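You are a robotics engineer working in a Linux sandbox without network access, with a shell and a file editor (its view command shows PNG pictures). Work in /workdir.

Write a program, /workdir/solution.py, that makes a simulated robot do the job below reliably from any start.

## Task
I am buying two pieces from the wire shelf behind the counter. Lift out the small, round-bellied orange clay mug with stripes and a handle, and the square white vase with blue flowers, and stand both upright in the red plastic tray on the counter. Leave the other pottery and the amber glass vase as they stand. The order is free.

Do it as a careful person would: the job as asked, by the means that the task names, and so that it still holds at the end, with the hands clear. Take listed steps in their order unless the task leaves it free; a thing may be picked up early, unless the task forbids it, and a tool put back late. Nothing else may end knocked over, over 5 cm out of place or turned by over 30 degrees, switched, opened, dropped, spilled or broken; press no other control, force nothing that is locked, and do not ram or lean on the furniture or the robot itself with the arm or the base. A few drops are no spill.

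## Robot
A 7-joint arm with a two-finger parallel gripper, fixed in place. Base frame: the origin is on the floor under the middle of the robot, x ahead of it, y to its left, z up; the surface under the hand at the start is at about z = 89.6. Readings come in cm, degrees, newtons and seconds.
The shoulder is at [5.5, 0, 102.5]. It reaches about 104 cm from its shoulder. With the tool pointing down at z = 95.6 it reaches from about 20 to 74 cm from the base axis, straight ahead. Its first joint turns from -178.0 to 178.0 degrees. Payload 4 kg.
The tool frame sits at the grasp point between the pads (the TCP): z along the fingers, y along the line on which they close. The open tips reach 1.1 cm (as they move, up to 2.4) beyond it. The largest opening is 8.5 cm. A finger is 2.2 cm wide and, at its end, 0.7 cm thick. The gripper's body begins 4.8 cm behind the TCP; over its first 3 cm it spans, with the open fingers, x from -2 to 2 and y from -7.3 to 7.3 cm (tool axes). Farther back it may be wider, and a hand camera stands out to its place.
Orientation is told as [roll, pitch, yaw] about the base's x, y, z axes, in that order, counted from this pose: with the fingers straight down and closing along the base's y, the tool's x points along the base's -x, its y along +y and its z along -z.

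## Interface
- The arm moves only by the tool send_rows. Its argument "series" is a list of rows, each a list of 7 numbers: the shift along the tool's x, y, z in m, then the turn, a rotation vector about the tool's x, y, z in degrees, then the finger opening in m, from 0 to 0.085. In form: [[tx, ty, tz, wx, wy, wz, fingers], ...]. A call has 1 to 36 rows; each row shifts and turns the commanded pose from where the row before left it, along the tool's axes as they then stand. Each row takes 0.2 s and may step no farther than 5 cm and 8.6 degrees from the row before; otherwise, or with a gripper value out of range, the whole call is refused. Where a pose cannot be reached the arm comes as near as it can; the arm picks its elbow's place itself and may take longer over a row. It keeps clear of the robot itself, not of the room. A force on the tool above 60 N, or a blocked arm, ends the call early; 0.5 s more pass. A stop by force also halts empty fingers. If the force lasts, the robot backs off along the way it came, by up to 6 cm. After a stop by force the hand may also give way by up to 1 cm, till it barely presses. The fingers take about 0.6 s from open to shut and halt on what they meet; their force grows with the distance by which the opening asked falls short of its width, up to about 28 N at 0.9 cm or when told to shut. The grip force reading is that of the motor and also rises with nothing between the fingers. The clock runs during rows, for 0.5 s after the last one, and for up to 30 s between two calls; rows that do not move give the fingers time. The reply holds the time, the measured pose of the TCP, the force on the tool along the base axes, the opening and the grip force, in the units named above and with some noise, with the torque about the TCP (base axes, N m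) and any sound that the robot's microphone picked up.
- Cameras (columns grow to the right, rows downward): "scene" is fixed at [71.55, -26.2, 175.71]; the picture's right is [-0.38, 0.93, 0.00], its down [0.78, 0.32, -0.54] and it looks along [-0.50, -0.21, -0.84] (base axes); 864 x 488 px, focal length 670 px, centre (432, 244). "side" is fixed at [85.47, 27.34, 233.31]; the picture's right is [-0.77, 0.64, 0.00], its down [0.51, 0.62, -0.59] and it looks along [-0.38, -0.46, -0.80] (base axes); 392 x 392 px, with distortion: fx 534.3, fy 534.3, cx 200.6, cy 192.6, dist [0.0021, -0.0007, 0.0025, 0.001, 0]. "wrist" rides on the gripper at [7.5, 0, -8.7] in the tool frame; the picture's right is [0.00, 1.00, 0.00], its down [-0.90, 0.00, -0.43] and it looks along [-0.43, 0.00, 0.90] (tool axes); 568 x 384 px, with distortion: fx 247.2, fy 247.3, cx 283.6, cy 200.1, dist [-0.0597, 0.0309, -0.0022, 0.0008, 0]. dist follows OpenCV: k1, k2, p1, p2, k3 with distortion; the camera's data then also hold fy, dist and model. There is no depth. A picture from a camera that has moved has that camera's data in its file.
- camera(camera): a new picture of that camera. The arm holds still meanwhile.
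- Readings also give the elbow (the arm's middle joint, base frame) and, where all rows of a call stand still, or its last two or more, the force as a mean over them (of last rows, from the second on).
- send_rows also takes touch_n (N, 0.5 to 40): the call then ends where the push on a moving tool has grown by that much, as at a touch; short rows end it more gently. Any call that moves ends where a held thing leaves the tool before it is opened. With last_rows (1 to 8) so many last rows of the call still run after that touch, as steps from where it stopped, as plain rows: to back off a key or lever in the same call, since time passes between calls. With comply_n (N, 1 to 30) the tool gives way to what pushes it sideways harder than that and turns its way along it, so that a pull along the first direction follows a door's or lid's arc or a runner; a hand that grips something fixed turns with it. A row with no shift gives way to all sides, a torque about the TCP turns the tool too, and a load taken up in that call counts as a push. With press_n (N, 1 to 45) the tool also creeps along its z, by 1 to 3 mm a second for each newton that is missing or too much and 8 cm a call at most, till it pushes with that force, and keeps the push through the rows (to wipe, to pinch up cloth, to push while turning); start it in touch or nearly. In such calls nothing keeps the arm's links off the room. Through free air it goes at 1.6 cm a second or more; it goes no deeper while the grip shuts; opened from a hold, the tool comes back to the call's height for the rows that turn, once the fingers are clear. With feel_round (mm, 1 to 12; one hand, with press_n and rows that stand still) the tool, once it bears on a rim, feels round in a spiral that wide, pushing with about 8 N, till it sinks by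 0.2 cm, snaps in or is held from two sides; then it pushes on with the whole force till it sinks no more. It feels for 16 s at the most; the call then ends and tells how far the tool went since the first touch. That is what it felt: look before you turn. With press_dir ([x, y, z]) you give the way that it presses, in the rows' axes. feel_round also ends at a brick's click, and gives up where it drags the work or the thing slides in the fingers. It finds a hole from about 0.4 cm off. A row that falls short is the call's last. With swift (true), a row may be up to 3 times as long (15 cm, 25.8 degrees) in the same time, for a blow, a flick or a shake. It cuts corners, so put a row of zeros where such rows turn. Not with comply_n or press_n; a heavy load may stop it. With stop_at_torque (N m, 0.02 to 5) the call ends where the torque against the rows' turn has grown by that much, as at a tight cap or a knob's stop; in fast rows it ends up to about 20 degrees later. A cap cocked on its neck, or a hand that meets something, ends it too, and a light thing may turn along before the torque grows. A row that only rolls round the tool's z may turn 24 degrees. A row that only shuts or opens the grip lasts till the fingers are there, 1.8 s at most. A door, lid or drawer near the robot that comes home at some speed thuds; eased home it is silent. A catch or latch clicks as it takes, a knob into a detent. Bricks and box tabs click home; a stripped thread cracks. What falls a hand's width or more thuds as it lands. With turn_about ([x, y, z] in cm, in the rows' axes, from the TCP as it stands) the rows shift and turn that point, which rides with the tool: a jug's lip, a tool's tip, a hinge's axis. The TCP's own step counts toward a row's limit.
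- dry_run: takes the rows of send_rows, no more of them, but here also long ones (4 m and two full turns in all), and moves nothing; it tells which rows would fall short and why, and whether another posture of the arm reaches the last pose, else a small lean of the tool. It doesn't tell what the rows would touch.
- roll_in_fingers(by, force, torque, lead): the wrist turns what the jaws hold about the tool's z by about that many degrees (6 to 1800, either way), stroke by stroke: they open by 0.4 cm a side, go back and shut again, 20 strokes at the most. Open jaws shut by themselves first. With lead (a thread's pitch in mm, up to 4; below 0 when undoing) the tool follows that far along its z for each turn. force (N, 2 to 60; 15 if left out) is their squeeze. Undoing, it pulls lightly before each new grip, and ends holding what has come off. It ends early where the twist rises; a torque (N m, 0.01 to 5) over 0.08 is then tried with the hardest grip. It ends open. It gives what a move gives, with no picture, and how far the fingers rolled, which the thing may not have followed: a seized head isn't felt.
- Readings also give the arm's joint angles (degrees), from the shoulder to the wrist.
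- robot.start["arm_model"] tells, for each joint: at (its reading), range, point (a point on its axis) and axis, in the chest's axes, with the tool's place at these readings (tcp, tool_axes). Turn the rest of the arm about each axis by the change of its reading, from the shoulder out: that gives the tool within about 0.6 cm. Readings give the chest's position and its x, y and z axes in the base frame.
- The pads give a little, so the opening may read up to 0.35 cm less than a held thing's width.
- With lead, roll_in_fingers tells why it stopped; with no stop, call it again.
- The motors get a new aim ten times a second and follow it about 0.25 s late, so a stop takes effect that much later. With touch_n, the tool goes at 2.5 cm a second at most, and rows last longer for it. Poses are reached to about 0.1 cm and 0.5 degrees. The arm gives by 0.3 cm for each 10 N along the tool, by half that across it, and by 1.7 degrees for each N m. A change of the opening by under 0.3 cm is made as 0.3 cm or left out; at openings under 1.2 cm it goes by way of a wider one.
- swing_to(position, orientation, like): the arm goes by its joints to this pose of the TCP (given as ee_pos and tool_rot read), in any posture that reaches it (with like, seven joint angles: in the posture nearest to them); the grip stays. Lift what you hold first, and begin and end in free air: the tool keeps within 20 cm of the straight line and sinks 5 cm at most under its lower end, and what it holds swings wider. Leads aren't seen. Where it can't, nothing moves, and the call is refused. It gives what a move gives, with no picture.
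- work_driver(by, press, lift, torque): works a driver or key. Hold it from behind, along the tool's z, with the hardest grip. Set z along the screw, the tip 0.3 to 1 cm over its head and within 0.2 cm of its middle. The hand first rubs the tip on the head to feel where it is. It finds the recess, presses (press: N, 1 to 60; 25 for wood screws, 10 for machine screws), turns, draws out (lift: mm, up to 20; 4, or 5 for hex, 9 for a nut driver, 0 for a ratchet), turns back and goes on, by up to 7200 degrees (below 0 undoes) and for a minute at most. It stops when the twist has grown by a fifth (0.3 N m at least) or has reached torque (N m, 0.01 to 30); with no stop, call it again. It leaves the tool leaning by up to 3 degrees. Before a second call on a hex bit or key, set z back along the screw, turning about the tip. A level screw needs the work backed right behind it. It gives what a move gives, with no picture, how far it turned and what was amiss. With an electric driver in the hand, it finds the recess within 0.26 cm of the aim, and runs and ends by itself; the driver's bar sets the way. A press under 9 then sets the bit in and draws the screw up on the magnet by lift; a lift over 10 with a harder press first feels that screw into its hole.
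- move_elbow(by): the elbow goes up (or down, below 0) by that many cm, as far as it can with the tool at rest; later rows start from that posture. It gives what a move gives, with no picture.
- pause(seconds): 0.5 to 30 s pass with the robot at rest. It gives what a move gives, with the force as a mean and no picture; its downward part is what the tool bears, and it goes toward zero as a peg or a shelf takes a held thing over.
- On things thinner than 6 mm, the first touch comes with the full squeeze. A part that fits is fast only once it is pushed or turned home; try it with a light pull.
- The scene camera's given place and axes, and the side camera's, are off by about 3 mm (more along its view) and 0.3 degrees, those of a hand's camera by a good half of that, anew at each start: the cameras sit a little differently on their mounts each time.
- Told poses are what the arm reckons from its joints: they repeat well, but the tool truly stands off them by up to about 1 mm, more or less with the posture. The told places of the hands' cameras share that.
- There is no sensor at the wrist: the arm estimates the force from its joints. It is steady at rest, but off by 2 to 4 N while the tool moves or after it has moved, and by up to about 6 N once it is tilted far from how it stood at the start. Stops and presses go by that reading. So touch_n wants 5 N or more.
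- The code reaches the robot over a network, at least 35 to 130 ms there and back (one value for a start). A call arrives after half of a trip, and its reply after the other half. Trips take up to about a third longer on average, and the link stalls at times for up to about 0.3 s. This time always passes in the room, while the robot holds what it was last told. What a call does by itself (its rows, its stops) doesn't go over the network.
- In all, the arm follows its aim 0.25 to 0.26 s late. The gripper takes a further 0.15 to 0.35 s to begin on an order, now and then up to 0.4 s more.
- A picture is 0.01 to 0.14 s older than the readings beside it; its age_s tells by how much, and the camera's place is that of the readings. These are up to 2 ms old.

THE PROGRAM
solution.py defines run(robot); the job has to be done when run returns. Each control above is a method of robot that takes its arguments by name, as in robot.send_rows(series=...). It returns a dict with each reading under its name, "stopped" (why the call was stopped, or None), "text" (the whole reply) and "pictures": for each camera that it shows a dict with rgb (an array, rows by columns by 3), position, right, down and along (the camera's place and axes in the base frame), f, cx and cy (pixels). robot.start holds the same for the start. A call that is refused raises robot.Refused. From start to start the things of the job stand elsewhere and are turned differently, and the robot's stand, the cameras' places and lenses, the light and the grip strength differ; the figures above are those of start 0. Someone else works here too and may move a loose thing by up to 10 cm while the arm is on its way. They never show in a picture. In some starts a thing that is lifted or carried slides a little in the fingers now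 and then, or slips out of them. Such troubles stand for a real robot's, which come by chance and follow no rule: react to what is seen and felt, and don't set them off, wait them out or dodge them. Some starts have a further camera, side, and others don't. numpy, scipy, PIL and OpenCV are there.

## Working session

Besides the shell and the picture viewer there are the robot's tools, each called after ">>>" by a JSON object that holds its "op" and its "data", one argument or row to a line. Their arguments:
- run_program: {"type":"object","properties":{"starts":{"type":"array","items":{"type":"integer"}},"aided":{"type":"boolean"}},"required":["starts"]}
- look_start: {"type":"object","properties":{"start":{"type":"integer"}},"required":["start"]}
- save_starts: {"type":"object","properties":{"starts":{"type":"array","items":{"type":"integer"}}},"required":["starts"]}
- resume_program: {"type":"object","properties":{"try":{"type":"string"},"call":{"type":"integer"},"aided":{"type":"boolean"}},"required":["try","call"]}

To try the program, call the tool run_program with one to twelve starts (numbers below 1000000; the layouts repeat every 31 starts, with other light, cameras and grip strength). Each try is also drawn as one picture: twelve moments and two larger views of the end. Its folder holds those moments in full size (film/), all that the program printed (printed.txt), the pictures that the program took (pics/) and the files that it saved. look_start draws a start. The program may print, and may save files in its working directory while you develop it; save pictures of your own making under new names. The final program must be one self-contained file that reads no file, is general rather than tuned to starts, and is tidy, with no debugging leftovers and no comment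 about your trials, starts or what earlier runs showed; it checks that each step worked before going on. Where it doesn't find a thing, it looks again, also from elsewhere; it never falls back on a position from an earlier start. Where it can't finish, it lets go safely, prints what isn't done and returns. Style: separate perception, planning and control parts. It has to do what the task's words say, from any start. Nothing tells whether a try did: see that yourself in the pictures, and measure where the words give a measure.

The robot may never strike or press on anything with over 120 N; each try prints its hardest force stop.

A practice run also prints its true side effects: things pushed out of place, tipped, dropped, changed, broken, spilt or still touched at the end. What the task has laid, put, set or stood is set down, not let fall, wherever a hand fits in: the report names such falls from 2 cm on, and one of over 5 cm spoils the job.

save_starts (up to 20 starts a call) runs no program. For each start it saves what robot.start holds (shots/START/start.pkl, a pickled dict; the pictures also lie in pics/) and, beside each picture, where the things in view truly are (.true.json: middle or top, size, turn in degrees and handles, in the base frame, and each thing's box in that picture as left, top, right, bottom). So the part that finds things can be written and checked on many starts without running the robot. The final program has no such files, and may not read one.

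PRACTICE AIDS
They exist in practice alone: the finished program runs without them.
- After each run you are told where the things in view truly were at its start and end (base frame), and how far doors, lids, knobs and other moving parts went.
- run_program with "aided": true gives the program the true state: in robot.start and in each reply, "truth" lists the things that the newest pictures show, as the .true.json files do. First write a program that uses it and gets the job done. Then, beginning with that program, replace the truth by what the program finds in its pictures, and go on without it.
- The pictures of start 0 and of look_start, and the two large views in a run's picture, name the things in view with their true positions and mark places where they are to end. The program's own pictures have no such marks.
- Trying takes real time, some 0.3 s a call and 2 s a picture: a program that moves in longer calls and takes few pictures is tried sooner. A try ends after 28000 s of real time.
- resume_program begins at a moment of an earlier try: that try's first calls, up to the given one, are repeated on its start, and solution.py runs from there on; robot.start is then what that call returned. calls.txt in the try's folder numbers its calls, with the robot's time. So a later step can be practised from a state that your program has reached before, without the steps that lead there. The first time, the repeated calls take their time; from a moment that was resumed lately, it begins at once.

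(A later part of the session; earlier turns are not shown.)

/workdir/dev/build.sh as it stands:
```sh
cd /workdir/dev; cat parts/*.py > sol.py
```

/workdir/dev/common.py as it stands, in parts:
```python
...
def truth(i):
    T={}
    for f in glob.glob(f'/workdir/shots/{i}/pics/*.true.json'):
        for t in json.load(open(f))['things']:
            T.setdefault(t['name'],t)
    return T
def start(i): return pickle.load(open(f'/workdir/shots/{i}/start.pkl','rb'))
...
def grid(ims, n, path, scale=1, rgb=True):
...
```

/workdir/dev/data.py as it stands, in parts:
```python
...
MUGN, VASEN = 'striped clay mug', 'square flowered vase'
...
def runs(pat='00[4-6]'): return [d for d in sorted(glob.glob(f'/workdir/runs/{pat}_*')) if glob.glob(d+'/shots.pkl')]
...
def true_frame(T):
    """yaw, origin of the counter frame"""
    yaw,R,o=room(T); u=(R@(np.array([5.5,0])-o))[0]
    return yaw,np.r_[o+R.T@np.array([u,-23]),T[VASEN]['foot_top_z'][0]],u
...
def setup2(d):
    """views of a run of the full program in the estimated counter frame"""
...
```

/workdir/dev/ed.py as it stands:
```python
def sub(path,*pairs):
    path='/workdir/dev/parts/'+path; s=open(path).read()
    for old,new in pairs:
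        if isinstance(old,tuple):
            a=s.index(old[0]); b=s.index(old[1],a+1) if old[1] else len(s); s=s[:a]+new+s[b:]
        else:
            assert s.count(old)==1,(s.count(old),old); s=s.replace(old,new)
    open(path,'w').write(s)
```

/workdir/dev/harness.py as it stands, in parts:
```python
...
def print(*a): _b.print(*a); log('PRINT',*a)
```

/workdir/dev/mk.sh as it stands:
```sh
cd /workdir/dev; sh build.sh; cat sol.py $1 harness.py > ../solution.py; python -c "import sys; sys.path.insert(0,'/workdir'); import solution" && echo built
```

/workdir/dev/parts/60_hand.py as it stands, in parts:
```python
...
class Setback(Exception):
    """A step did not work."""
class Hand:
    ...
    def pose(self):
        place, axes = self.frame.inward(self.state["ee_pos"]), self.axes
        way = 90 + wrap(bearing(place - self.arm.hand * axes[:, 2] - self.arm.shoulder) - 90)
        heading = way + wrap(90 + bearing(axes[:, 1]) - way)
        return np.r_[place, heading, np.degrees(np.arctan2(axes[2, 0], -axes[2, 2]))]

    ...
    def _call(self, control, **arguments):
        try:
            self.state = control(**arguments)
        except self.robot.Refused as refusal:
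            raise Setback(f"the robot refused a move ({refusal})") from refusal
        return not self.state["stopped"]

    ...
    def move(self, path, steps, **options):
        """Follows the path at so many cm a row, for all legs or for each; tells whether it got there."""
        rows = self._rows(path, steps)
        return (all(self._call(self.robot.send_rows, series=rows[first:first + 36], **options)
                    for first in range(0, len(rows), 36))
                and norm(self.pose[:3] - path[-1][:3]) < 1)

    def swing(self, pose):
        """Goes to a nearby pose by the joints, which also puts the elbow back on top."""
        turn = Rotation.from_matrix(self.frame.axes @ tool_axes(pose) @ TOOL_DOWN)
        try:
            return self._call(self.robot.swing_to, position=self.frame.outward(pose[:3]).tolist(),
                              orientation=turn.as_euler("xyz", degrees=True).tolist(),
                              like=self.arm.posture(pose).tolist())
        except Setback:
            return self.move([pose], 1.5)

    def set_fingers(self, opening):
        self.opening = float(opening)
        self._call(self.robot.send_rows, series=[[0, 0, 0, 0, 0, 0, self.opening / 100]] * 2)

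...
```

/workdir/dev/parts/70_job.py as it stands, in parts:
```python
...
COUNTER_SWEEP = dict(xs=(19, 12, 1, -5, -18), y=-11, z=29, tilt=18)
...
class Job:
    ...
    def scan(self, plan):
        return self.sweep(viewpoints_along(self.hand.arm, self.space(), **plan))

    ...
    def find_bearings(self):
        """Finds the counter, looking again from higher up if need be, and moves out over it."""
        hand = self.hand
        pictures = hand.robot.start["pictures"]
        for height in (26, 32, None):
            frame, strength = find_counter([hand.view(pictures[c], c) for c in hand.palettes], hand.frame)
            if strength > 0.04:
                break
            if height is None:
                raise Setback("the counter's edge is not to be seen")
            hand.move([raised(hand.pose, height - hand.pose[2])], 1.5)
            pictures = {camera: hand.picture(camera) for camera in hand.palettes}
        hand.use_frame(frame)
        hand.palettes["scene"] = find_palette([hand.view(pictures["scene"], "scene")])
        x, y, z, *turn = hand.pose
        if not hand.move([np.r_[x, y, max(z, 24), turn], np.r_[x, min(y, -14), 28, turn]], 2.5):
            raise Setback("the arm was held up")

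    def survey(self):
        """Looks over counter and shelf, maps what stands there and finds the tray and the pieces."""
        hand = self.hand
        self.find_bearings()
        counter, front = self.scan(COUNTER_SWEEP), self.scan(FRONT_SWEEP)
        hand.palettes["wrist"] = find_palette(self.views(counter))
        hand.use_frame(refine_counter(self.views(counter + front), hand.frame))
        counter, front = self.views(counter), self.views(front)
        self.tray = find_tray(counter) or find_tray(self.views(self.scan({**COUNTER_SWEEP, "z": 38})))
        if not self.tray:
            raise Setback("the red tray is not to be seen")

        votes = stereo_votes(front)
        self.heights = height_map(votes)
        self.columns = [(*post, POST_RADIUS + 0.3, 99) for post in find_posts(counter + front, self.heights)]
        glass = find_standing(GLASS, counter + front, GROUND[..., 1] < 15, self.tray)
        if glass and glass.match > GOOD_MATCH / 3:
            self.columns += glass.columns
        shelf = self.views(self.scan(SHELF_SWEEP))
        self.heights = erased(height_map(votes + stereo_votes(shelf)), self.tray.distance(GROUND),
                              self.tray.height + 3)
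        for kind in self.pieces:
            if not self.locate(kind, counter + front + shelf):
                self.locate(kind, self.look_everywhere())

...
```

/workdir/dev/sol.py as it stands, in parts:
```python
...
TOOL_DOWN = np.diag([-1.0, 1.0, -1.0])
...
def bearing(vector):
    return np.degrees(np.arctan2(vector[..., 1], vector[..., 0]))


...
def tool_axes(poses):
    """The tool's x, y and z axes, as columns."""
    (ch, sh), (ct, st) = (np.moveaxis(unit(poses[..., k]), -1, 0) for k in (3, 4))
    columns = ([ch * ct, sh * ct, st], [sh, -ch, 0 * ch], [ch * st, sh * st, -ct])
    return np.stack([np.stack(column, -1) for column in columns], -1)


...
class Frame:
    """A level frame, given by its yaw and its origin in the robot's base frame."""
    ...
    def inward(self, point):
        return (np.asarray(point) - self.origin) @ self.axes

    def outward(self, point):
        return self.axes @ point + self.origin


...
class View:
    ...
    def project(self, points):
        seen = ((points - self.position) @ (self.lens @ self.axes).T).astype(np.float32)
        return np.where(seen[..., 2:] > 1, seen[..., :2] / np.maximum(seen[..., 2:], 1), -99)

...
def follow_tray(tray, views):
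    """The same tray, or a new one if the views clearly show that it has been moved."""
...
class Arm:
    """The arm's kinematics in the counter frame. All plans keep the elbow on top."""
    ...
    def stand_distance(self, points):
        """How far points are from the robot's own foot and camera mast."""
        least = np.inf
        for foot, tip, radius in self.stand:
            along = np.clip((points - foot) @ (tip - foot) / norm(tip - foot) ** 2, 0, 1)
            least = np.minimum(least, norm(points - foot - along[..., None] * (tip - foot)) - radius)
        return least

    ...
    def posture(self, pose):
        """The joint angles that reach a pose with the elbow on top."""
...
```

>>> {"op": "run_program", "data": {
  "starts": [33,34,36,37,38,39,40,41,42,44],
  "aided": true
}}

```text
start 33: the program ran to its end; ended at 253 s after 150 calls; force stops 0; side effects: clay mug tipped; picture: runs/015_start33/film.png
truly, at the start (base frame, cm): striped clay mug middle [29.2, 45.7, 95.1], turned -131.0 degrees; red tray top [40.0, 9.7, 91.3], turned 71.0 degrees; square flowered vase middle [56.4, 58.0, 99.3], turned -30.0 degrees; amber glass vase middle [11.5, 46.2, 99.8], turned -41.0 degrees; tureen lid middle [36.0, 70.5, 107.2], turned 4.0 degrees
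truly, at the end (base frame, cm): striped clay mug middle [38.0, 37.9, 94.8], turned 153.0 degrees; red tray top [40.0, 9.7, 91.3], turned 71.0 degrees; square flowered vase middle [56.6, 58.1, 99.3], turned -29.0 degrees; amber glass vase middle [11.5, 46.2, 99.8], turned -41.0 degrees; plastic serving tray middle [40.0, 9.7, 92.6], turned 71.0 degrees; sugar bowl lid middle [52.7, 47.2, 100.4], turned -41.0 degrees; sugar bowl middle [52.7, 47.2, 95.2], turned -41.0 degrees
Not done: the striped mug is not seen standing in the tray.
Not done: the flowered vase is not seen standing in the tray.

start 34: the program ran to its end; ended at 281 s after 164 calls; force stops 0; side effects: square vase tipped; square vase was dropped, not set down; striped clay mug was let fall 2 cm into its place; square flowered vase was let fall 7 cm into its place; picture: runs/015_start34/film.png
truly, at the start (base frame, cm): striped clay mug middle [34.2, 54.0, 94.1], turned -51.0 degrees; red tray top [31.1, 12.1, 90.3], turned 165.0 degrees; square flowered vase middle [44.2, 39.1, 98.1], turned 72.0 degrees; plastic serving tray middle [31.1, 12.1, 91.5], turned 165.0 degrees; sugar bowl lid middle [62.2, 41.3, 99.7], turned -51.0 degrees; amber glass vase middle [21.4, 47.6, 98.5], turned -51.0 degrees; sugar bowl middle [62.2, 41.3, 94.3], turned -51.0 degrees; tureen lid middle [49.8, 67.2, 108.6], turned -6.0 degrees
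truly, at the end (base frame, cm): striped clay mug middle [32.0, 41.5, 94.1], turned -85.0 degrees; red tray top [31.0, 10.6, 90.3], turned 161.0 degrees; square flowered vase middle [38.4, 6.2, 94.0], turned 72.0 degrees; plastic serving tray middle [31.0, 10.6, 91.5], turned 161.0 degrees; amber glass vase middle [21.4, 47.6, 98.5], turned -51.0 degrees; sugar bowl lid middle [62.2, 41.3, 99.7], turned -51.0 degrees; sugar bowl middle [62.2, 41.3, 94.3], turned -51.0 degrees
Not done: the striped mug is not seen standing in the tray.
Not done: the flowered vase is not seen standing in the tray.

start 36: the program ran to its end; ended at 319 s after 177 calls; force stops 0; side effects: square vase tipped; square vase was dropped, not set down; striped clay mug was let fall 3 cm into its place; square flowered vase was let fall 4 cm into its place; picture: runs/015_start36/film.png
truly, at the start (base frame, cm): striped clay mug middle [31.6, 46.5, 94.8], turned 50.0 degrees; red tray top [36.4, 4.8, 91.0], turned 119.0 degrees; square flowered vase middle [62.2, 50.5, 98.9], turned 25.0 degrees; plastic serving tray middle [36.4, 4.8, 92.3], turned 119.0 degrees
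truly, at the end (base frame, cm): striped clay mug middle [42.8, 27.4, 94.8], turned 53.0 degrees; red tray top [34.9, 4.1, 91.0], turned 117.0 degrees; square flowered vase middle [50.6, 4.1, 94.4], turned -28.0 degrees; plastic serving tray middle [34.9, 4.1, 92.3], turned 117.0 degrees; amber glass vase middle [15.3, 46.0, 99.4], turned -49.0 degrees; sugar bowl lid middle [56.3, 41.1, 100.5], turned -49.0 degrees; sugar bowl middle [56.3, 41.1, 95.0], turned -49.0 degrees
Not done: the striped mug is not seen standing in the tray.
Not done: the flowered vase is not seen standing in the tray.

start 37: the program ran to its end; ended at 268 s after 162 calls; force stops 0; side effects: square vase tipped; striped clay mug was let fall 4 cm into its place; picture: runs/015_start37/film.png
truly, at the start (base frame, cm): striped clay mug middle [30.9, 48.2, 93.4], turned 143.0 degrees; red tray top [23.4, 14.7, 89.5], turned -72.0 degrees; square flowered vase middle [50.8, 60.0, 97.6], turned -33.0 degrees; plastic serving tray middle [23.4, 14.7, 90.8], turned -72.0 degrees
truly, at the end (base frame, cm): striped clay mug middle [28.7, 37.4, 93.4], turned 168.0 degrees; red tray top [22.2, 14.4, 89.5], turned -69.0 degrees; square flowered vase middle [18.4, 20.3, 93.3], turned 18.0 degrees; plastic serving tray middle [22.2, 14.4, 90.8], turned -69.0 degrees; sugar bowl lid middle [52.9, 45.2, 98.4], turned -49.0 degrees; amber glass vase middle [11.9, 49.8, 98.0], turned -49.0 degrees; sugar bowl middle [52.9, 45.2, 93.3], turned -49.0 degrees
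Not done: the striped mug is not seen standing in the tray.
Not done: the flowered vase is not seen standing in the tray.

start 38: the program ran to its end; ended at 276 s after 167 calls; force stops 0; side effects: square flowered vase was let fall 2 cm into its place; picture: runs/015_start38/film.png
truly, at the start (base frame, cm): striped clay mug middle [30.3, 59.8, 93.9], turned -59.0 degrees; red tray top [22.7, 25.1, 90.0], turned -121.0 degrees; square flowered vase middle [72.4, 48.1, 98.1], turned -54.0 degrees; plastic serving tray middle [22.7, 25.1, 91.4], turned -121.0 degrees; amber glass vase middle [15.5, 53.0, 98.6], turned -50.0 degrees; sugar bowl lid middle [56.4, 47.4, 99.2], turned -50.0 degrees; sugar bowl middle [56.4, 47.4, 93.9], turned -50.0 degrees
truly, at the end (base frame, cm): striped clay mug middle [30.3, 59.9, 93.9], turned -61.0 degrees; red tray top [22.7, 25.1, 90.0], turned -121.0 degrees; square flowered vase middle [47.7, 25.5, 98.1], turned 4.0 degrees; plastic serving tray middle [22.7, 25.1, 91.4], turned -121.0 degrees; sugar bowl lid middle [56.4, 47.4, 99.2], turned -50.0 degrees; amber glass vase middle [15.5, 53.0, 98.6], turned -50.0 degrees; sugar bowl middle [56.4, 47.4, 93.9], turned -50.0 degrees
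truly, parts that move: shopping basket left handle turns from 90 (shut) to -12 (open) degrees: 90 at the start, 90 to 90 on the way, 90 at the end
Not done: the striped mug is not seen standing in the tray.
Not done: the flowered vase is not seen standing in the tray.

start 39: the program ran to its end; ended at 267 s after 156 calls; force stops 0; side effects: square vase tipped; square vase was dropped, not set down; square flowered vase was let fall 7 cm into its place; picture: runs/015_start39/film.png
truly, at the start (base frame, cm): striped clay mug middle [34.4, 42.0, 93.4], turned 54.0 degrees; red tray top [30.9, 8.4, 89.6], turned 57.0 degrees; square flowered vase middle [44.3, 64.3, 97.6], turned -25.0 degrees; plastic serving tray middle [30.9, 8.4, 91.0], turned 57.0 degrees; amber glass vase middle [7.1, 49.1, 98.0], turned -41.0 degrees; sugar bowl lid middle [48.4, 50.0, 99.0], turned -41.0 degrees; sugar bowl middle [48.4, 50.0, 93.6], turned -41.0 degrees
truly, at the end (base frame, cm): striped clay mug middle [34.7, 18.7, 93.8], turned 104.0 degrees; red tray top [32.0, 7.9, 89.6], turned 57.0 degrees; square flowered vase middle [34.5, 8.2, 93.4], turned -25.0 degrees; plastic serving tray middle [32.0, 7.9, 91.0], turned 57.0 degrees; amber glass vase middle [7.1, 49.1, 98.0], turned -41.0 degrees; sugar bowl lid middle [48.4, 50.0, 99.0], turned -41.0 degrees; sugar bowl middle [48.4, 50.0, 93.6], turned -41.0 degrees
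Not done: the striped mug is not seen standing in the tray.
Not done: the flowered vase is not seen standing in the tray.

start 40: the program ran to its end; ended at 240 s after 154 calls; force stops 0; side effects: square vase tipped; square vase was dropped, not set down; clay mug was dropped, not set down; striped clay mug was let fall 4 cm into its place; square flowered vase was let fall 9 cm into its place; picture: runs/015_start40/film.png
truly, at the start (base frame, cm): striped clay mug middle [24.4, 61.9, 95.0], turned -49.0 degrees; red tray top [37.2, 15.1, 91.2], turned 124.0 degrees; square flowered vase middle [53.8, 66.6, 99.2], turned -38.0 degrees; plastic serving tray middle [37.2, 15.1, 92.4], turned 124.0 degrees
truly, at the end (base frame, cm): striped clay mug middle [38.3, 36.1, 94.9], turned -25.0 degrees; red tray top [37.3, 15.1, 91.2], turned 124.0 degrees; square flowered vase middle [23.1, 40.7, 94.0], turned 34.0 degrees; plastic serving tray middle [37.3, 15.1, 92.4], turned 124.0 degrees; amber glass vase middle [11.0, 52.6, 99.7], turned -40.0 degrees; sugar bowl lid middle [52.3, 54.1, 100.6], turned -40.0 degrees; sugar bowl middle [52.3, 54.1, 95.2], turned -40.0 degrees
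Not done: the striped mug is not seen standing in the tray.
Not done: the flowered vase is not seen standing in the tray.

start 41: the program ran to its end; ended at 1 s after 1 calls; force stops 0; side effects: none; picture: runs/015_start41/film.png
truly, at the start (base frame, cm): striped clay mug middle [19.8, 62.6, 93.7], turned -50.0 degrees; red tray top [12.4, 26.4, 89.9], turned 134.0 degrees; square flowered vase middle [43.5, 68.8, 98.1], turned -25.0 degrees; amber glass vase middle [6.3, 53.6, 98.6], turned -41.0 degrees; plastic serving tray middle [12.4, 26.4, 91.4], turned 134.0 degrees
truly, at the end (base frame, cm): striped clay mug middle [19.8, 62.6, 93.7], turned -50.0 degrees; red tray top [12.4, 26.4, 89.9], turned 134.0 degrees; square flowered vase middle [43.5, 68.8, 98.1], turned -25.0 degrees; amber glass vase middle [6.3, 53.6, 98.6], turned -41.0 degrees; plastic serving tray middle [12.4, 26.4, 91.4], turned 134.0 degrees
Stopping: the arm was held up.
Not done: the striped mug is not seen standing in the tray.
Not done: the flowered vase is not seen standing in the tray.

start 42: the program ran to its end; ended at 243 s after 146 calls; force stops 0; side effects: none; picture: runs/015_start42/film.png
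truly, at the start (base frame, cm): striped clay mug middle [26.5, 54.9, 93.9], turned -52.0 degrees; red tray top [39.2, -3.2, 90.0], turned -58.0 degrees; square flowered vase middle [39.2, 39.7, 98.1], turned 63.0 degrees; amber glass vase middle [12.6, 46.4, 98.6], turned -43.0 degrees; tureen lid middle [38.1, 69.6, 106.8], turned 2.0 degrees
truly, at the end (base frame, cm): striped clay mug middle [29.6, 49.9, 93.9], turned -53.0 degrees; red tray top [39.2, -3.2, 90.0], turned -58.0 degrees; square flowered vase middle [40.5, 30.4, 98.1], turned 87.0 degrees; amber glass vase middle [12.6, 46.4, 98.6], turned -43.0 degrees; sugar bowl lid middle [53.9, 45.6, 99.0], turned -43.0 degrees; plastic serving tray middle [39.2, -3.2, 91.3], turned -58.0 degrees; sugar bowl middle [53.9, 45.6, 93.8], turned -43.0 degrees
Not done: the striped mug is not seen standing in the tray.
Not done: the flowered vase is not seen standing in the tray.

start 44: the program ran to its end; ended at 245 s after 150 calls; force stops 0; side effects: clay mug tipped; square vase tipped; square vase was dropped, not set down; striped clay mug was let fall 3 cm into its place; picture: runs/015_start44/film.png
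truly, at the start (base frame, cm): striped clay mug middle [26.9, 52.9, 94.7], turned -53.0 degrees; red tray top [22.8, 23.3, 90.9], turned -136.0 degrees; square flowered vase middle [50.7, 58.1, 99.3], turned -28.0 degrees; amber glass vase middle [12.9, 44.5, 99.8], turned -44.0 degrees; plastic serving tray middle [22.8, 23.3, 92.3], turned -136.0 degrees
truly, at the end (base frame, cm): striped clay mug middle [28.4, 31.0, 95.4], turned -79.0 degrees; red tray top [22.9, 23.7, 90.9], turned -136.0 degrees; square flowered vase middle [51.5, 19.2, 93.8], turned -35.0 degrees; plastic serving tray middle [22.9, 23.7, 92.3], turned -136.0 degrees; amber glass vase middle [12.9, 44.5, 99.8], turned -44.0 degrees; sugar bowl lid middle [54.2, 43.5, 100.0], turned -44.0 degrees; sugar bowl middle [54.2, 43.5, 94.8], turned -44.0 degrees
Not done: the striped mug is not seen standing in the tray.
Not done: the flowered vase is not seen standing in the tray.
```

```bash
cd /workdir && cut -c1-250 runs/015_start41/log.txt; cat runs/015_start41/calls.txt | cut -c1-400; for d in runs/015_*; do echo $d; grep -h "left the tool\|pause\|_drop/_call\|REFUSED\|no longer\|touched\|get hold" $d/log.txt | sed 's/<genexpr>.//; s/ q \[[^]]*\]//; s/ F \[[^]]*\]//; s/stopped in row.*the held thing left the tool; the commanded pose is/LEFT/; s/ t [0-9.]* \[[^]]*\] w [0-9. ]*/ /; s/_drop.//; s/ y-\?[0-9]*//g' | cut -c1-100; done; python - <<'E'
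import sys; sys.path.insert(0,'dev')
from data import *
from sol import *
for i in list(range(20))+list(range(31,51)):
    yaw,o,u=true_frame(truth(i)); f=Frame(yaw,o); s=start(i); print(i,f.inward(s['ee_pos']).round().astype(int).tolist(),int(s['joint angles'][0]),end='; ')
E
```

```text
1 find_bearings/move/<genexpr>/_call t 1.3 [-36.3,-29.3,20.5,220.9,0.0] F [-0.1,-0.1,0.0] w 8.5 0.2 q [74,21,-61,82,18,88,46] stopped in row 1: the arm was blocked (arm near the robot's body); the  mug[-30.2,11.5,4.1] y-9 t0 vase[-16.3,31.7,8.5] y15 
PRINT Stopping: the arm was held up.
PRINT Not done: the striped mug is not seen standing in the tray.
PRINT Not done: the flowered vase is not seen standing in the tray.
1 1.3 s send_rows
runs/015_start33
67 _work/transfer/_call mug[-0.4,6.9,3.7] t97 vase[0.3,34.2,8.2] t0
95 move/_call LEFT   mug[-0.4,6.9,3.7] t97 vase[0.4,34.4,8.2] t0
99 _work/transfer/_call mug[-0.4,6.9,3.7] t97 vase[0.4,34.4,8.2] t0
runs/015_start34
77 _work/transfer/_call mug[-15.3,0.3,4.1] t10 vase[-5.8,8.3,8.1] t0
107 _work/transfer/_call mug[-15.3,0.3,4.1] t10 vase[16.2,-16.9,4.0] t82
120 sweep/travel/swing/_call REFUSED it found no way there; nothing moved
123 sweep/travel/swing/_call REFUSED it found no way there; nothing moved
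125 sweep/travel/swing/_call REFUSED it found no way there; nothing moved
runs/015_start36
it is no longer where it was
92 _work/transfer/_call mug[3.8,4.4,4.0] t0 vase[-0.9,34.2,8.2] t0
123 _work/transfer/_call mug[3.8,4.4,4.0] t0 vase[26.5,-5.0,3.7] t80
runs/015_start37
75 _work/transfer/_call mug[-12.6,-0.2,4.9] t11 vase[-15.0,31.3,9.0] t0
107 _work/transfer/_call mug[-12.6,-0.2,4.9] t11 vase[-6.5,-19.2,4.7] t83
runs/015_start38
73 move/_call LEFT   mug[-29.9,11.5,4.0] t0 vase[6.2,36.2,8.1] t0
76 _work/transfer/_call mug[-29.9,11.5,4.0] t0 vase[6.2,36.2,8.1] t0
106 _work/transfer/_call mug[-29.9,11.5,4.0] t0 vase[7.6,2.7,8.1] t0
145 sweep/travel/swing/_call REFUSED it found no way there; nothing moved
147 sweep/travel/swing/_call REFUSED it found no way there; nothing moved
runs/015_start39
67 _work/transfer/_call mug[9.5,-8.7,4.5] t19 vase[-13.0,31.9,7.5] t0
99 _work/transfer/_call mug[9.8,-8.8,3.8] t0 vase[16.5,-16.8,3.4] t82
110 sweep/travel/swing/_call REFUSED it found no way there; nothing moved
113 sweep/travel/swing/_call REFUSED it found no way there; nothing moved
116 sweep/travel/swing/_call REFUSED it found no way there; nothing moved
runs/015_start40
75 _work/transfer/_call mug[1.6,0.9,4.4] t11 vase[-6.4,34.1,8.7] t0
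107 _work/transfer/_call mug[1.6,0.9,4.4] t11 vase[-13.0,-5.5,3.5] t87
runs/015_start41
runs/015_start42
66 move/_call LEFT   mug[-16.4,9.8,4.6] t0 vase[-2.4,9.0,8.8] t0
68 _work/transfer/_call mug[-16.4,9.8,4.6] t0 vase[-2.4,9.0,8.8] t0
98 _work/transfer/_call mug[-16.4,9.8,4.6] t0 vase[4.9,3.1,8.8] t0
runs/015_start44
68 _work/transfer/_call mug[-4.8,-3.5,5.0] t38 vase[-7.3,31.6,8.8] t0
100 _work/transfer/_call mug[-4.7,-3.4,5.0] t38 vase[20.1,4.0,3.3] t87
0 [0, -11, 21] -93; 1 [-26, -19, 23] 93; 2 [-19, -13, 27] 84; 3 [-27, -22, 27] 87; 4 [-9, -13, 28] 58; 5 [-24, -15, 24] 84; 6 [22, -10, 20] -41; 7 [4, -6, 26] 24; 8 [-13, -10, 24] 71; 9 [-26, -22, 25] 95; 10 [-34, -26, 23] 73; 11 [-6, -10, 26] 57; 12 [7, -8, 26] 26; 13 [16, -5, 26] -11; 14 [-23, -16, 27] 93; 15 [-15, -4, 23] 74; 16 [19, -11, 21] -20; Traceback (most recent call last):
  File "<stdin>", line 5, in <module>
  File "/workdir/dev/data.py", line 13, in true_frame
    yaw,R,o=room(T); u=(R@(np.array([5.5,0])-o))[0]
    ^^^^^^^
TypeError: cannot unpack non-iterable NoneType object
```

```bash
cd /workdir && python - <<'E'
import sys; sys.path.insert(0,'dev')
from data import *
from sol import *
for i in [1,3,9,10,14,17,18,19,32,34,40,41,45]:
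    s=start(i); print(i,np.round(s['ee_pos']).astype(int).tolist(),np.round(s['joint angles']).astype(int).tolist(),np.round(s['elbow']).astype(int).tolist(),s['tool_rot'])
    arm=Arm(s,Frame()); P=arm.pivots[1::2]; print('    stand dist upper',arm.stand_distance(np.linspace(P[0],P[1],20)).min().round(1),'fore',arm.stand_distance(np.linspace(P[1],P[2],20)).min().round(1))
E
head -4 runs/005_start10/log.txt | cut -c1-200; python - <<'E'
import sys; sys.path.insert(0,'/workdir/dev')
from common import *
s=start(41); grid([s['pictures']['scene']['rgb']],1,'/workdir/dev/v/a.png'); print(s['pictures'].keys())
E
ls runs/015_start41/film
```

```text
1 [2, 38, 113] [94, 9, -1, 81, 0, 90, 85] [6, 6, 144] [0.0, 0.0, 0.1]
    stand dist upper -4.8 fore 2.7
3 [8, 37, 117] [88, 8, 1, 76, 0, 96, 93] [7, 6, 144] [0.1, 0.0, 0.1]
    stand dist upper -4.9 fore 3.7
9 [3, 37, 116] [96, 8, 2, 77, 0, 94, 86] [6, 6, 144] [0.1, 0.0, 0.0]
    stand dist upper -4.9 fore 1.9
10 [-7, 37, 112] [74, 16, -48, 79, 12, 90, 59] [10, 10, 143] [0.0, 0.0, 0.0]
    stand dist upper -4.8 fore 2.5
14 [6, 37, 118] [94, 8, 5, 73, -1, 99, 91] [6, 6, 144] [-0.1, 0.0, -0.1]
    stand dist upper -4.9 fore 2.5
17 [36, -12, 118] [-12, 1, 11, 81, 0, 98, -157] [7, -1, 144] [0.0, 0.0, 0.0]
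    stand dist upper -5.2 fore 12.0
18 [36, 12, 120] [20, 2, -1, 76, 0, 102, 158] [7, 0, 144] [0.0, 0.0, 0.0]
    stand dist upper -5.0 fore 12.0
19 [37, 4, 115] [111, -24, 73, 89, 23, 98, 144] [13, -15, 141] [0.0, 0.0, -0.1]
    stand dist upper -4.9 fore 27.2
32 [26, 27, 121] [56, 4, 2, 73, 0, 103, 127] [8, 2, 144] [0.0, 0.0, 0.0]
    stand dist upper -4.9 fore 11.0
34 [39, 24, 113] [28, 14, -11, 75, 3, 91, 141] [15, 4, 143] [0.0, 0.0, 0.0]
    stand dist upper -5.0 fore 16.1
40 [37, 7, 120] [127, -30, 67, 77, 30, 112, 129] [19, -16, 139] [0.0, 0.0, -0.1]
    stand dist upper -4.9 fore 30.3
41 [-12, 36, 110] [74, 21, -61, 82, 18, 88, 46] [11, 14, 142] [0.0, 0.0, 0.0]
    stand dist upper -4.9 fore 4.0
45 [34, 31, 121] [48, 16, 1, 56, 0, 108, 132] [14, 8, 143] [0.0, 0.0, 0.0]
    stand dist upper -4.9 fore 14.6
start t 0.0 [-34.0, -26.1, 22.9, 221.0, 0.0] F [0.0, 0.0, 0.0] w 8.53 0.0 q [74, 16, -48, 79, 12, 90, 59] None | ([-30.7, 10.7, 4.2], -9.0, 0) ([-16.8, 31.0, 8.6], 16.0, 0) ([-12.5, -21.4, 0.4], 175.0
move err 0.04 t 2.1 [-34.0, -26.1, 30.0, 221.0, 0.1] F [0.8, 0.1, -1.3] w 8.53 0.1 q [67, 23, -70, 65, 22, 106, 50] None | ([-30.7, 10.7, 4.2], -9.0, 0) ([-16.8, 31.0, 8.6], 16.0, 0) ([-12.5, -21.4, 0
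swing t 6.0 [0.0, -11.0, 30.0, 89.9, 19.9] F [-0.4, 0.7, -0.5] w 8.53 0.1 q [47, -10, -2, 91, -1, 78, 1] None | ([-30.7, 10.7, 4.2], -9.0, 0) ([-16.8, 31.0, 8.6], 16.0, 0) ([-12.5, -21.4, 0.4], 175.0,
move err 0.05 t 7.7 [-14.0, -11.0, 28.0, 105.0, 20.0] F [1.1, 0.1, -0.4] w 8.53 0.0 q [55, -6, -16, 92, 1, 74, -7] None | ([-30.7, 10.7, 4.2], -9.0, 0) ([-16.8, 31.0, 8.6], 16.0, 0) ([-12.5, -21.4, 0.
dict_keys(['scene', 'wrist', 'side'])
00_0s.png
01_0s.png
02_0s.png
03_0s.png
04_0s.png
05_0s.png
06_1s.png
07_1s.png
08_1s.png
09_1s.png
10_1s.png
11_1s.png
```

>>> {"op": "save_starts", "data": {
  "starts": [72,103,134,165,196,227,258,289,63,94,65,96,71,102,76,107,62,93,68,99]
}}

```text
shots/72: start.pkl, pics/000_scene.true.json, pics/000_wrist.true.json, pics/000_side.true.json
shots/103: start.pkl, pics/000_scene.true.json, pics/000_wrist.true.json, pics/000_side.true.json
shots/134: start.pkl, pics/000_scene.true.json, pics/000_wrist.true.json, pics/000_side.true.json
shots/165: start.pkl, pics/000_scene.true.json, pics/000_wrist.true.json, pics/000_side.true.json
shots/196: start.pkl, pics/000_scene.true.json, pics/000_wrist.true.json, pics/000_side.true.json
shots/227: start.pkl, pics/000_scene.true.json, pics/000_wrist.true.json, pics/000_side.true.json
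shots/258: start.pkl, pics/000_scene.true.json, pics/000_wrist.true.json, pics/000_side.true.json
shots/289: start.pkl, pics/000_scene.true.json, pics/000_wrist.true.json, pics/000_side.true.json
shots/63: start.pkl, pics/000_scene.true.json, pics/000_wrist.true.json, pics/000_side.true.json
shots/94: start.pkl, pics/000_scene.true.json, pics/000_wrist.true.json, pics/000_side.true.json
shots/65: start.pkl, pics/000_scene.true.json, pics/000_wrist.true.json, pics/000_side.true.json
shots/96: start.pkl, pics/000_scene.true.json, pics/000_wrist.true.json, pics/000_side.true.json
shots/71: start.pkl, pics/000_scene.true.json, pics/000_wrist.true.json, pics/000_side.true.json
shots/102: start.pkl, pics/000_scene.true.json, pics/000_wrist.true.json, pics/000_side.true.json
shots/76: start.pkl, pics/000_scene.true.json, pics/000_wrist.true.json, pics/000_side.true.json
shots/107: start.pkl, pics/000_scene.true.json, pics/000_wrist.true.json, pics/000_side.true.json
shots/62: start.pkl, pics/000_scene.true.json, pics/000_wrist.true.json, pics/000_side.true.json
shots/93: start.pkl, pics/000_scene.true.json, pics/000_wrist.true.json, pics/000_side.true.json
shots/68: start.pkl, pics/000_scene.true.json, pics/000_wrist.true.json, pics/000_side.true.json
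shots/99: start.pkl, pics/000_scene.true.json, pics/000_wrist.true.json, pics/000_side.true.json
```

```bash
cd /workdir && python - <<'E'
import sys,os; sys.path.insert(0,'dev')
from data import *
from sol import *
I=sorted(map(int,os.listdir('shots')),key=lambda i:(i%31,i))
for k in range(20):
    out=[]
    for i in I:
        if i%31!=k: continue
        s=start(i); q=s['joint angles']; out.append('%d:b%d z%d q%d,%d'%(i,bearing(np.array(s['ee_pos'])-[5.5,0,0]),s['ee_pos'][2],q[0],q[2]))
    print(*out,sep=' | ')
E
```

```text
0:b-92 z110 q-93,0 | 31:b-84 z115 q-63,25 | 62:b-32 z119 q-11,23 | 93:b-57 z110 q-41,22
1:b94 z113 q93,-1 | 32:b52 z120 q55,2 | 63:b68 z110 q68,0 | 94:b19 z112 q-25,-58
2:b81 z117 q84,3 | 33:b78 z119 q82,4
3:b86 z116 q87,0 | 34:b36 z113 q28,-11 | 65:b27 z121 q25,-2 | 96:b67 z114 q66,0
4:b57 z118 q58,0 | 35:b58 z114 q58,0
5:b82 z115 q84,2 | 36:b6 z119 q121,64
6:b6 z109 q-41,-75 | 37:b2 z120 q111,70 | 68:b72 z113 q72,0 | 99:b84 z109 q85,1
7:b34 z115 q24,-13 | 38:b58 z115 q58,0
8:b71 z112 q71,0 | 39:b53 z112 q52,-1
9:b93 z115 q95,2 | 40:b12 z120 q127,67 | 71:b87 z111 q88,0 | 102:b54 z114 q54,0
10:b108 z112 q73,-48 | 41:b115 z110 q74,-61 | 72:b33 z114 q24,-12 | 103:b40 z122 q41,0 | 134:b89 z114 q89,0 | 165:b41 z118 q42,0 | 196:b79 z110 q80,0 | 227:b52 z115 q53,0 | 258:b107 z110 q80,-35 | 289:b32 z117 q24,-12
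11:b57 z116 q57,0 | 42:b79 z115 q81,2
12:b34 z114 q26,-10 | 43:b19 z121 q125,78
13:b22 z116 q-11,-51 | 44:b93 z116 q96,2
14:b89 z117 q93,4 | 45:b47 z121 q48,1 | 76:b30 z119 q19,-16 | 107:b44 z121 q45,1
15:b68 z112 q74,7 | 46:b81 z114 q81,0
16:b16 z109 q-20,-46 | 47:b18 z119 q123,75
17:b-21 z118 q-11,11 | 48:b-6 z120 q105,68
18:b21 z120 q20,-1 | 49:b5 z113 q-108,-70
19:b6 z114 q110,72 | 50:b40 z113 q41,0
```

View /workdir/runs/015_start41/film/11_1s.png

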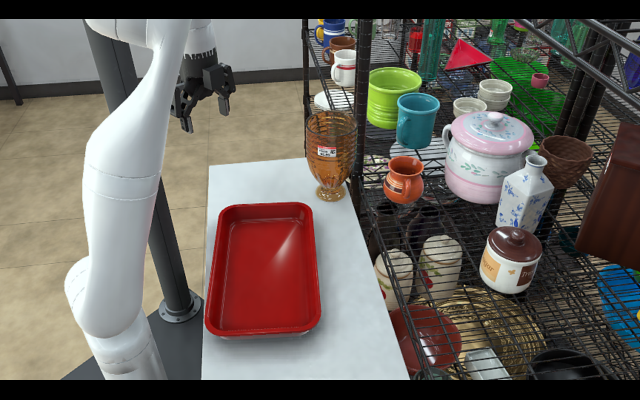

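```bash
cd /workdir/dev && cat > e1.py <<'E'
from ed import sub
sub('60_hand.py',
(('    def swing(self, pose):','    def set_fingers'),'''    def swing(self, pose, like=None):
        """Goes to a nearby pose by the joints; by default, this also puts the elbow back on top."""
        turn = Rotation.from_matrix(self.frame.axes @ tool_axes(pose) @ TOOL_DOWN)
        try:
            return self._call(self.robot.swing_to, position=self.frame.outward(pose[:3]).tolist(),
                              orientation=turn.as_euler("xyz", degrees=True).tolist(),
                              like=list(map(float, self.arm.posture(pose) if like is None else like)))
        except Setback:
            return self.move([pose], 1.5)

    def work_free(self, pose):
        """Goes to a nearby pose from a posture in which the arm may be close to the robot's own mast."""
        for elbow in (-4, -4, 12, 0):
            if self.move([pose], 2.5) or self.swing(pose, self.state["joint angles"]):
                return
            if elbow:
                self._call(self.robot.move_elbow, by=elbow)
        raise Setback("the arm was held up")

'''))
sub('70_job.py',
(('        if not hand.move([np.r_[x, y, max(z, 24), turn]','    def survey'),'''        for place in ((x, y, max(z + 1, 25)), (np.clip(x, -22, 22), min(y, -14), 28)):
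            hand.work_free(np.r_[place, turn])

'''))
E
python e1.py; cat > exp.py <<'E'
def run(robot):
    job=Job(robot); job.find_bearings(); job.scan(COUNTER_SWEEP)
E
sh mk.sh exp.py
```

```text
built
```

>>> {"op": "run_program", "data": {
  "starts": [41,258,49],
  "aided": true
}}

```text
start 41: the program crashed; ended at 12 s after 16 calls; force stops 0; side effects: none; picture: runs/017_start41/film.png
truly, at the start (base frame, cm): striped clay mug middle [19.8, 62.6, 93.7], turned -50.0 degrees; red tray top [12.4, 26.4, 89.9], turned 134.0 degrees; square flowered vase middle [43.5, 68.8, 98.1], turned -25.0 degrees; amber glass vase middle [6.3, 53.6, 98.6], turned -41.0 degrees; plastic serving tray middle [12.4, 26.4, 91.4], turned 134.0 degrees
truly, at the end (base frame, cm): striped clay mug middle [19.8, 62.6, 93.7], turned -50.0 degrees; red tray top [12.4, 26.4, 89.9], turned 134.0 degrees; square flowered vase middle [43.5, 68.8, 98.1], turned -25.0 degrees; plastic serving tray middle [12.4, 26.4, 91.4], turned 134.0 degrees; amber glass vase middle [6.3, 53.6, 98.6], turned -41.0 degrees
Traceback (most recent call last):
  File "solution.py", line 1439, in run
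    try: _run(r)
         ~~~~^^^
  File "solution.py", line 1411, in run
    job=Job(robot); job.find_bearings(); job.scan(COUNTER_SWEEP)
                    ~~~~~~~~~~~~~~~~~^^
  File "solution.py", line 1231, in find_bearings
    hand.work_free(np.r_[place, turn])
    ~~~~~~~~~~~~~~^^^^^^^^^^^^^^^^^^^^
  File "solution.py", line 1136, in work_free
    raise Setback("the arm was held up")
<run_path>.Setback: the arm was held up

start 258: the program ran to its end; ended at 21 s after 13 calls; force stops 0; side effects: none; picture: runs/017_start258/film.png
truly, at the start (base frame, cm): striped clay mug middle [19.8, 62.6, 93.7], turned -50.0 degrees; red tray top [12.4, 26.4, 89.9], turned 134.0 degrees; square flowered vase middle [43.5, 68.8, 98.1], turned -25.0 degrees; amber glass vase middle [6.3, 53.6, 98.6], turned -41.0 degrees; plastic serving tray middle [12.4, 26.4, 91.4], turned 134.0 degrees
truly, at the end (base frame, cm): striped clay mug middle [19.8, 62.6, 93.7], turned -50.0 degrees; red tray top [12.4, 26.4, 89.9], turned 134.0 degrees; square flowered vase middle [43.5, 68.8, 98.1], turned -25.0 degrees; stacked side plate middle [73.5, 19.3, 91.8], turned -41.0 degrees; stacked side plate middle [73.5, 19.3, 91.2], turned -41.0 degrees; plastic serving tray middle [12.4, 26.4, 91.4], turned 134.0 degrees; stacked side plate middle [73.5, 19.3, 90.5], turned -41.0 degrees

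start 49: the program ran to its end; ended at 28 s after 12 calls; force stops 0; side effects: none; picture: runs/017_start49/film.png
truly, at the start (base frame, cm): striped clay mug middle [20.5, 63.0, 93.3], turned -49.0 degrees; red tray top [32.0, 13.3, 89.5], turned 10.0 degrees; square flowered vase middle [52.3, 65.4, 97.5], turned 148.0 degrees; plastic serving tray middle [32.0, 13.3, 90.9], turned 10.0 degrees
truly, at the end (base frame, cm): striped clay mug middle [20.5, 63.0, 93.3], turned -49.0 degrees; red tray top [32.0, 13.3, 89.5], turned 10.0 degrees; square flowered vase middle [52.3, 65.4, 97.5], turned 148.0 degrees; plastic serving tray middle [32.0, 13.3, 90.9], turned 10.0 degrees; amber glass vase middle [7.1, 53.8, 98.0], turned -40.0 degrees; sugar bowl lid middle [48.3, 55.2, 98.4], turned -40.0 degrees; sugar bowl middle [48.3, 55.2, 93.2], turned -40.0 degrees
```

```bash
cd /workdir && for d in runs/016_*; do echo $d; head -7 $d/log.txt | sed 's/<genexpr>.//; s/ F \[[^]]*\] w [0-9. ]*/ /; s/ mug\[.*//' | cut -c1-190; done
```

```text
runs/016_*head: cannot open 'runs/016_*/log.txt' for reading: No such file or directory
```

```bash
cd /workdir && for d in runs/017_start41; do echo $d; head -16 $d/log.txt | sed 's/<genexpr>.//; s/ F \[[^]]*\] w [0-9. ]*/ /; s/ mug\[.*//' | cut -c1-190; done; head -3 runs/017_start258/log.txt | sed 's/<genexpr>.//; s/ F \[[^]]*\] w [0-9. ]*/ /; s/ mug\[.*//' | cut -c1-190
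```

```text
runs/017_start41
1 work_free/move/_call t 2.1 [-36.3,-29.3,25.0,220.9,0.1] q [72,24,-71,74,23,97,42]  
2 work_free/move/_call t 4.1 [-28.4,-29.3,26.7,220.9,0.1] q [46,24,-97,82,24,100,41]  
3 find_bearings/work_free/swing/_call REFUSED it found no way there; nothing moved
4 swing/move/_call t 4.9 [-28.4,-29.3,26.7,220.9,0.0] q [46,24,-97,82,24,100,41]  
5 find_bearings/work_free/_call t 5.9 [-28.4,-29.3,26.7,220.9,0.0] q [47,26,-99,82,26,102,38]  
6 work_free/move/_call t 6.7 [-28.4,-29.3,26.7,220.9,0.0] q [47,26,-99,82,26,102,38]  
7 find_bearings/work_free/swing/_call REFUSED it found no way there; nothing moved
8 swing/move/_call t 7.5 [-28.4,-29.3,26.7,220.9,0.0] q [47,26,-99,82,26,102,38]  
9 find_bearings/work_free/_call t 8.3 [-28.4,-29.3,26.7,220.9,0.0] q [47,26,-99,82,26,102,38]  
10 work_free/move/_call t 9.1 [-28.4,-29.3,26.7,220.9,0.0] q [47,26,-99,82,26,102,38]  
11 find_bearings/work_free/swing/_call REFUSED it found no way there; nothing moved
12 swing/move/_call t 9.9 [-28.4,-29.3,26.7,220.9,0.0] q [47,26,-99,82,26,102,38]  
13 find_bearings/work_free/_call t 10.8 [-28.4,-29.3,26.7,220.9,0.0] q [46,24,-97,82,24,101,40]  
14 work_free/move/_call t 11.6 [-28.4,-29.3,26.7,220.9,0.0] q [46,24,-97,82,24,101,40]  
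15 find_bearings/work_free/swing/_call REFUSED it found no way there; nothing moved
16 swing/move/_call t 12.4 [-28.4,-29.3,26.7,220.9,0.0] q [46,24,-97,82,24,101,40]  
1 work_free/move/_call t 2.2 [-33.1,-24.0,25.0,221.5,0.1] q [71,16,-52,75,12,94,60]  
2 work_free/move/_call t 4.8 [-22.1,-24.0,28.0,221.6,0.0] q [17,13,-98,83,13,99,68]  
3 sweep/travel/swing/_call REFUSED it found no way there; nothing moved
```

```bash
cd /workdir/dev && cat > e1.py <<'E'
from ed import sub
sub('60_hand.py',(('    def work_free','    def set_fingers'),''))
sub('70_job.py',
(('        for place in ((x, y, max(z + 1, 25))','    def survey'),'''        hand.move([np.r_[x, y, max(z + 1, 25), turn]], 1)
        clear = np.r_[np.clip(x, -20, 20), -14, 28, turn]
        if not (hand.move([clear], 1.5) or hand.swing(clear, hand.state["joint angles"])):
            raise Setback("the arm was held up")

'''))
E
python e1.py; sh mk.sh exp.py; cat > t_fl.py <<'E'
from data import *
from sol import *
import pickle
D=[]
for d in runs('015'):
    if d.endswith('41'): continue
    V,T,f,tray=setup2(d)
    for k,n in (('mug',MUGN),('ase',VASEN)):
        W=[v for v in V if v.tag.startswith('fallen '+k)]; t=[v.truth[n] for v in W if n in v.truth][0]
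        D.append(dict(run=d[-2:],kind=k,views=W,centre=f.inward(t['centre']),tilt=t['tilt'],size=T[n]['size'],tray=follow_tray(tray,W),expected=np.array(eval(W[0].tag[11:])),all=[v for v in V if v.tag=='everywhere']))
for d,n,k in (('013_start14',VASEN,'ase'),):
    V,T,f,tray=setup2('/workdir/runs/'+d); W=V[-4:]; t=W[0].truth[n]
    D.append(dict(run='14',kind=k,views=W,centre=f.inward(t['centre']),tilt=t['tilt'],size=T[n]['size'],tray=tray,expected=np.array([-4,4,8.]),all=[]))
pickle.dump(D,open('fallen.pkl','wb'))
ims=[]
for e in D:
    if e['tilt']>15 or e['run']=='34':
        for v in e['views'][::3]+e['views'][1:2]:
            c=v.project(e['centre'][None])[0]; ims.append(cv2.getRectSubPix(np.clip(v.rgb*200,0,255).astype(np.uint8),(200,170),tuple(map(float,c))))
grid(ims,6,'v/a.png')
E
python t_fl.py
```

```text
built
```

>>> {"op": "run_program", "data": {
  "starts": [41],
  "aided": true
}}

```text
start 41: the program ran to its end; ended at 19 s after 12 calls; force stops 0; side effects: none; picture: runs/018_start41/film.png
truly, at the start (base frame, cm): striped clay mug middle [19.8, 62.6, 93.7], turned -50.0 degrees; red tray top [12.4, 26.4, 89.9], turned 134.0 degrees; square flowered vase middle [43.5, 68.8, 98.1], turned -25.0 degrees; amber glass vase middle [6.3, 53.6, 98.6], turned -41.0 degrees; plastic serving tray middle [12.4, 26.4, 91.4], turned 134.0 degrees
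truly, at the end (base frame, cm): striped clay mug middle [19.8, 62.6, 93.7], turned -50.0 degrees; red tray top [12.4, 26.4, 89.9], turned 134.0 degrees; square flowered vase middle [43.5, 68.8, 98.1], turned -25.0 degrees; stacked side plate middle [73.5, 19.3, 91.8], turned -41.0 degrees; stacked side plate middle [73.5, 19.3, 91.2], turned -41.0 degrees; stacked side plate middle [73.5, 19.3, 90.5], turned -41.0 degrees; plastic serving tray middle [12.4, 26.4, 91.4], turned 134.0 degrees
```

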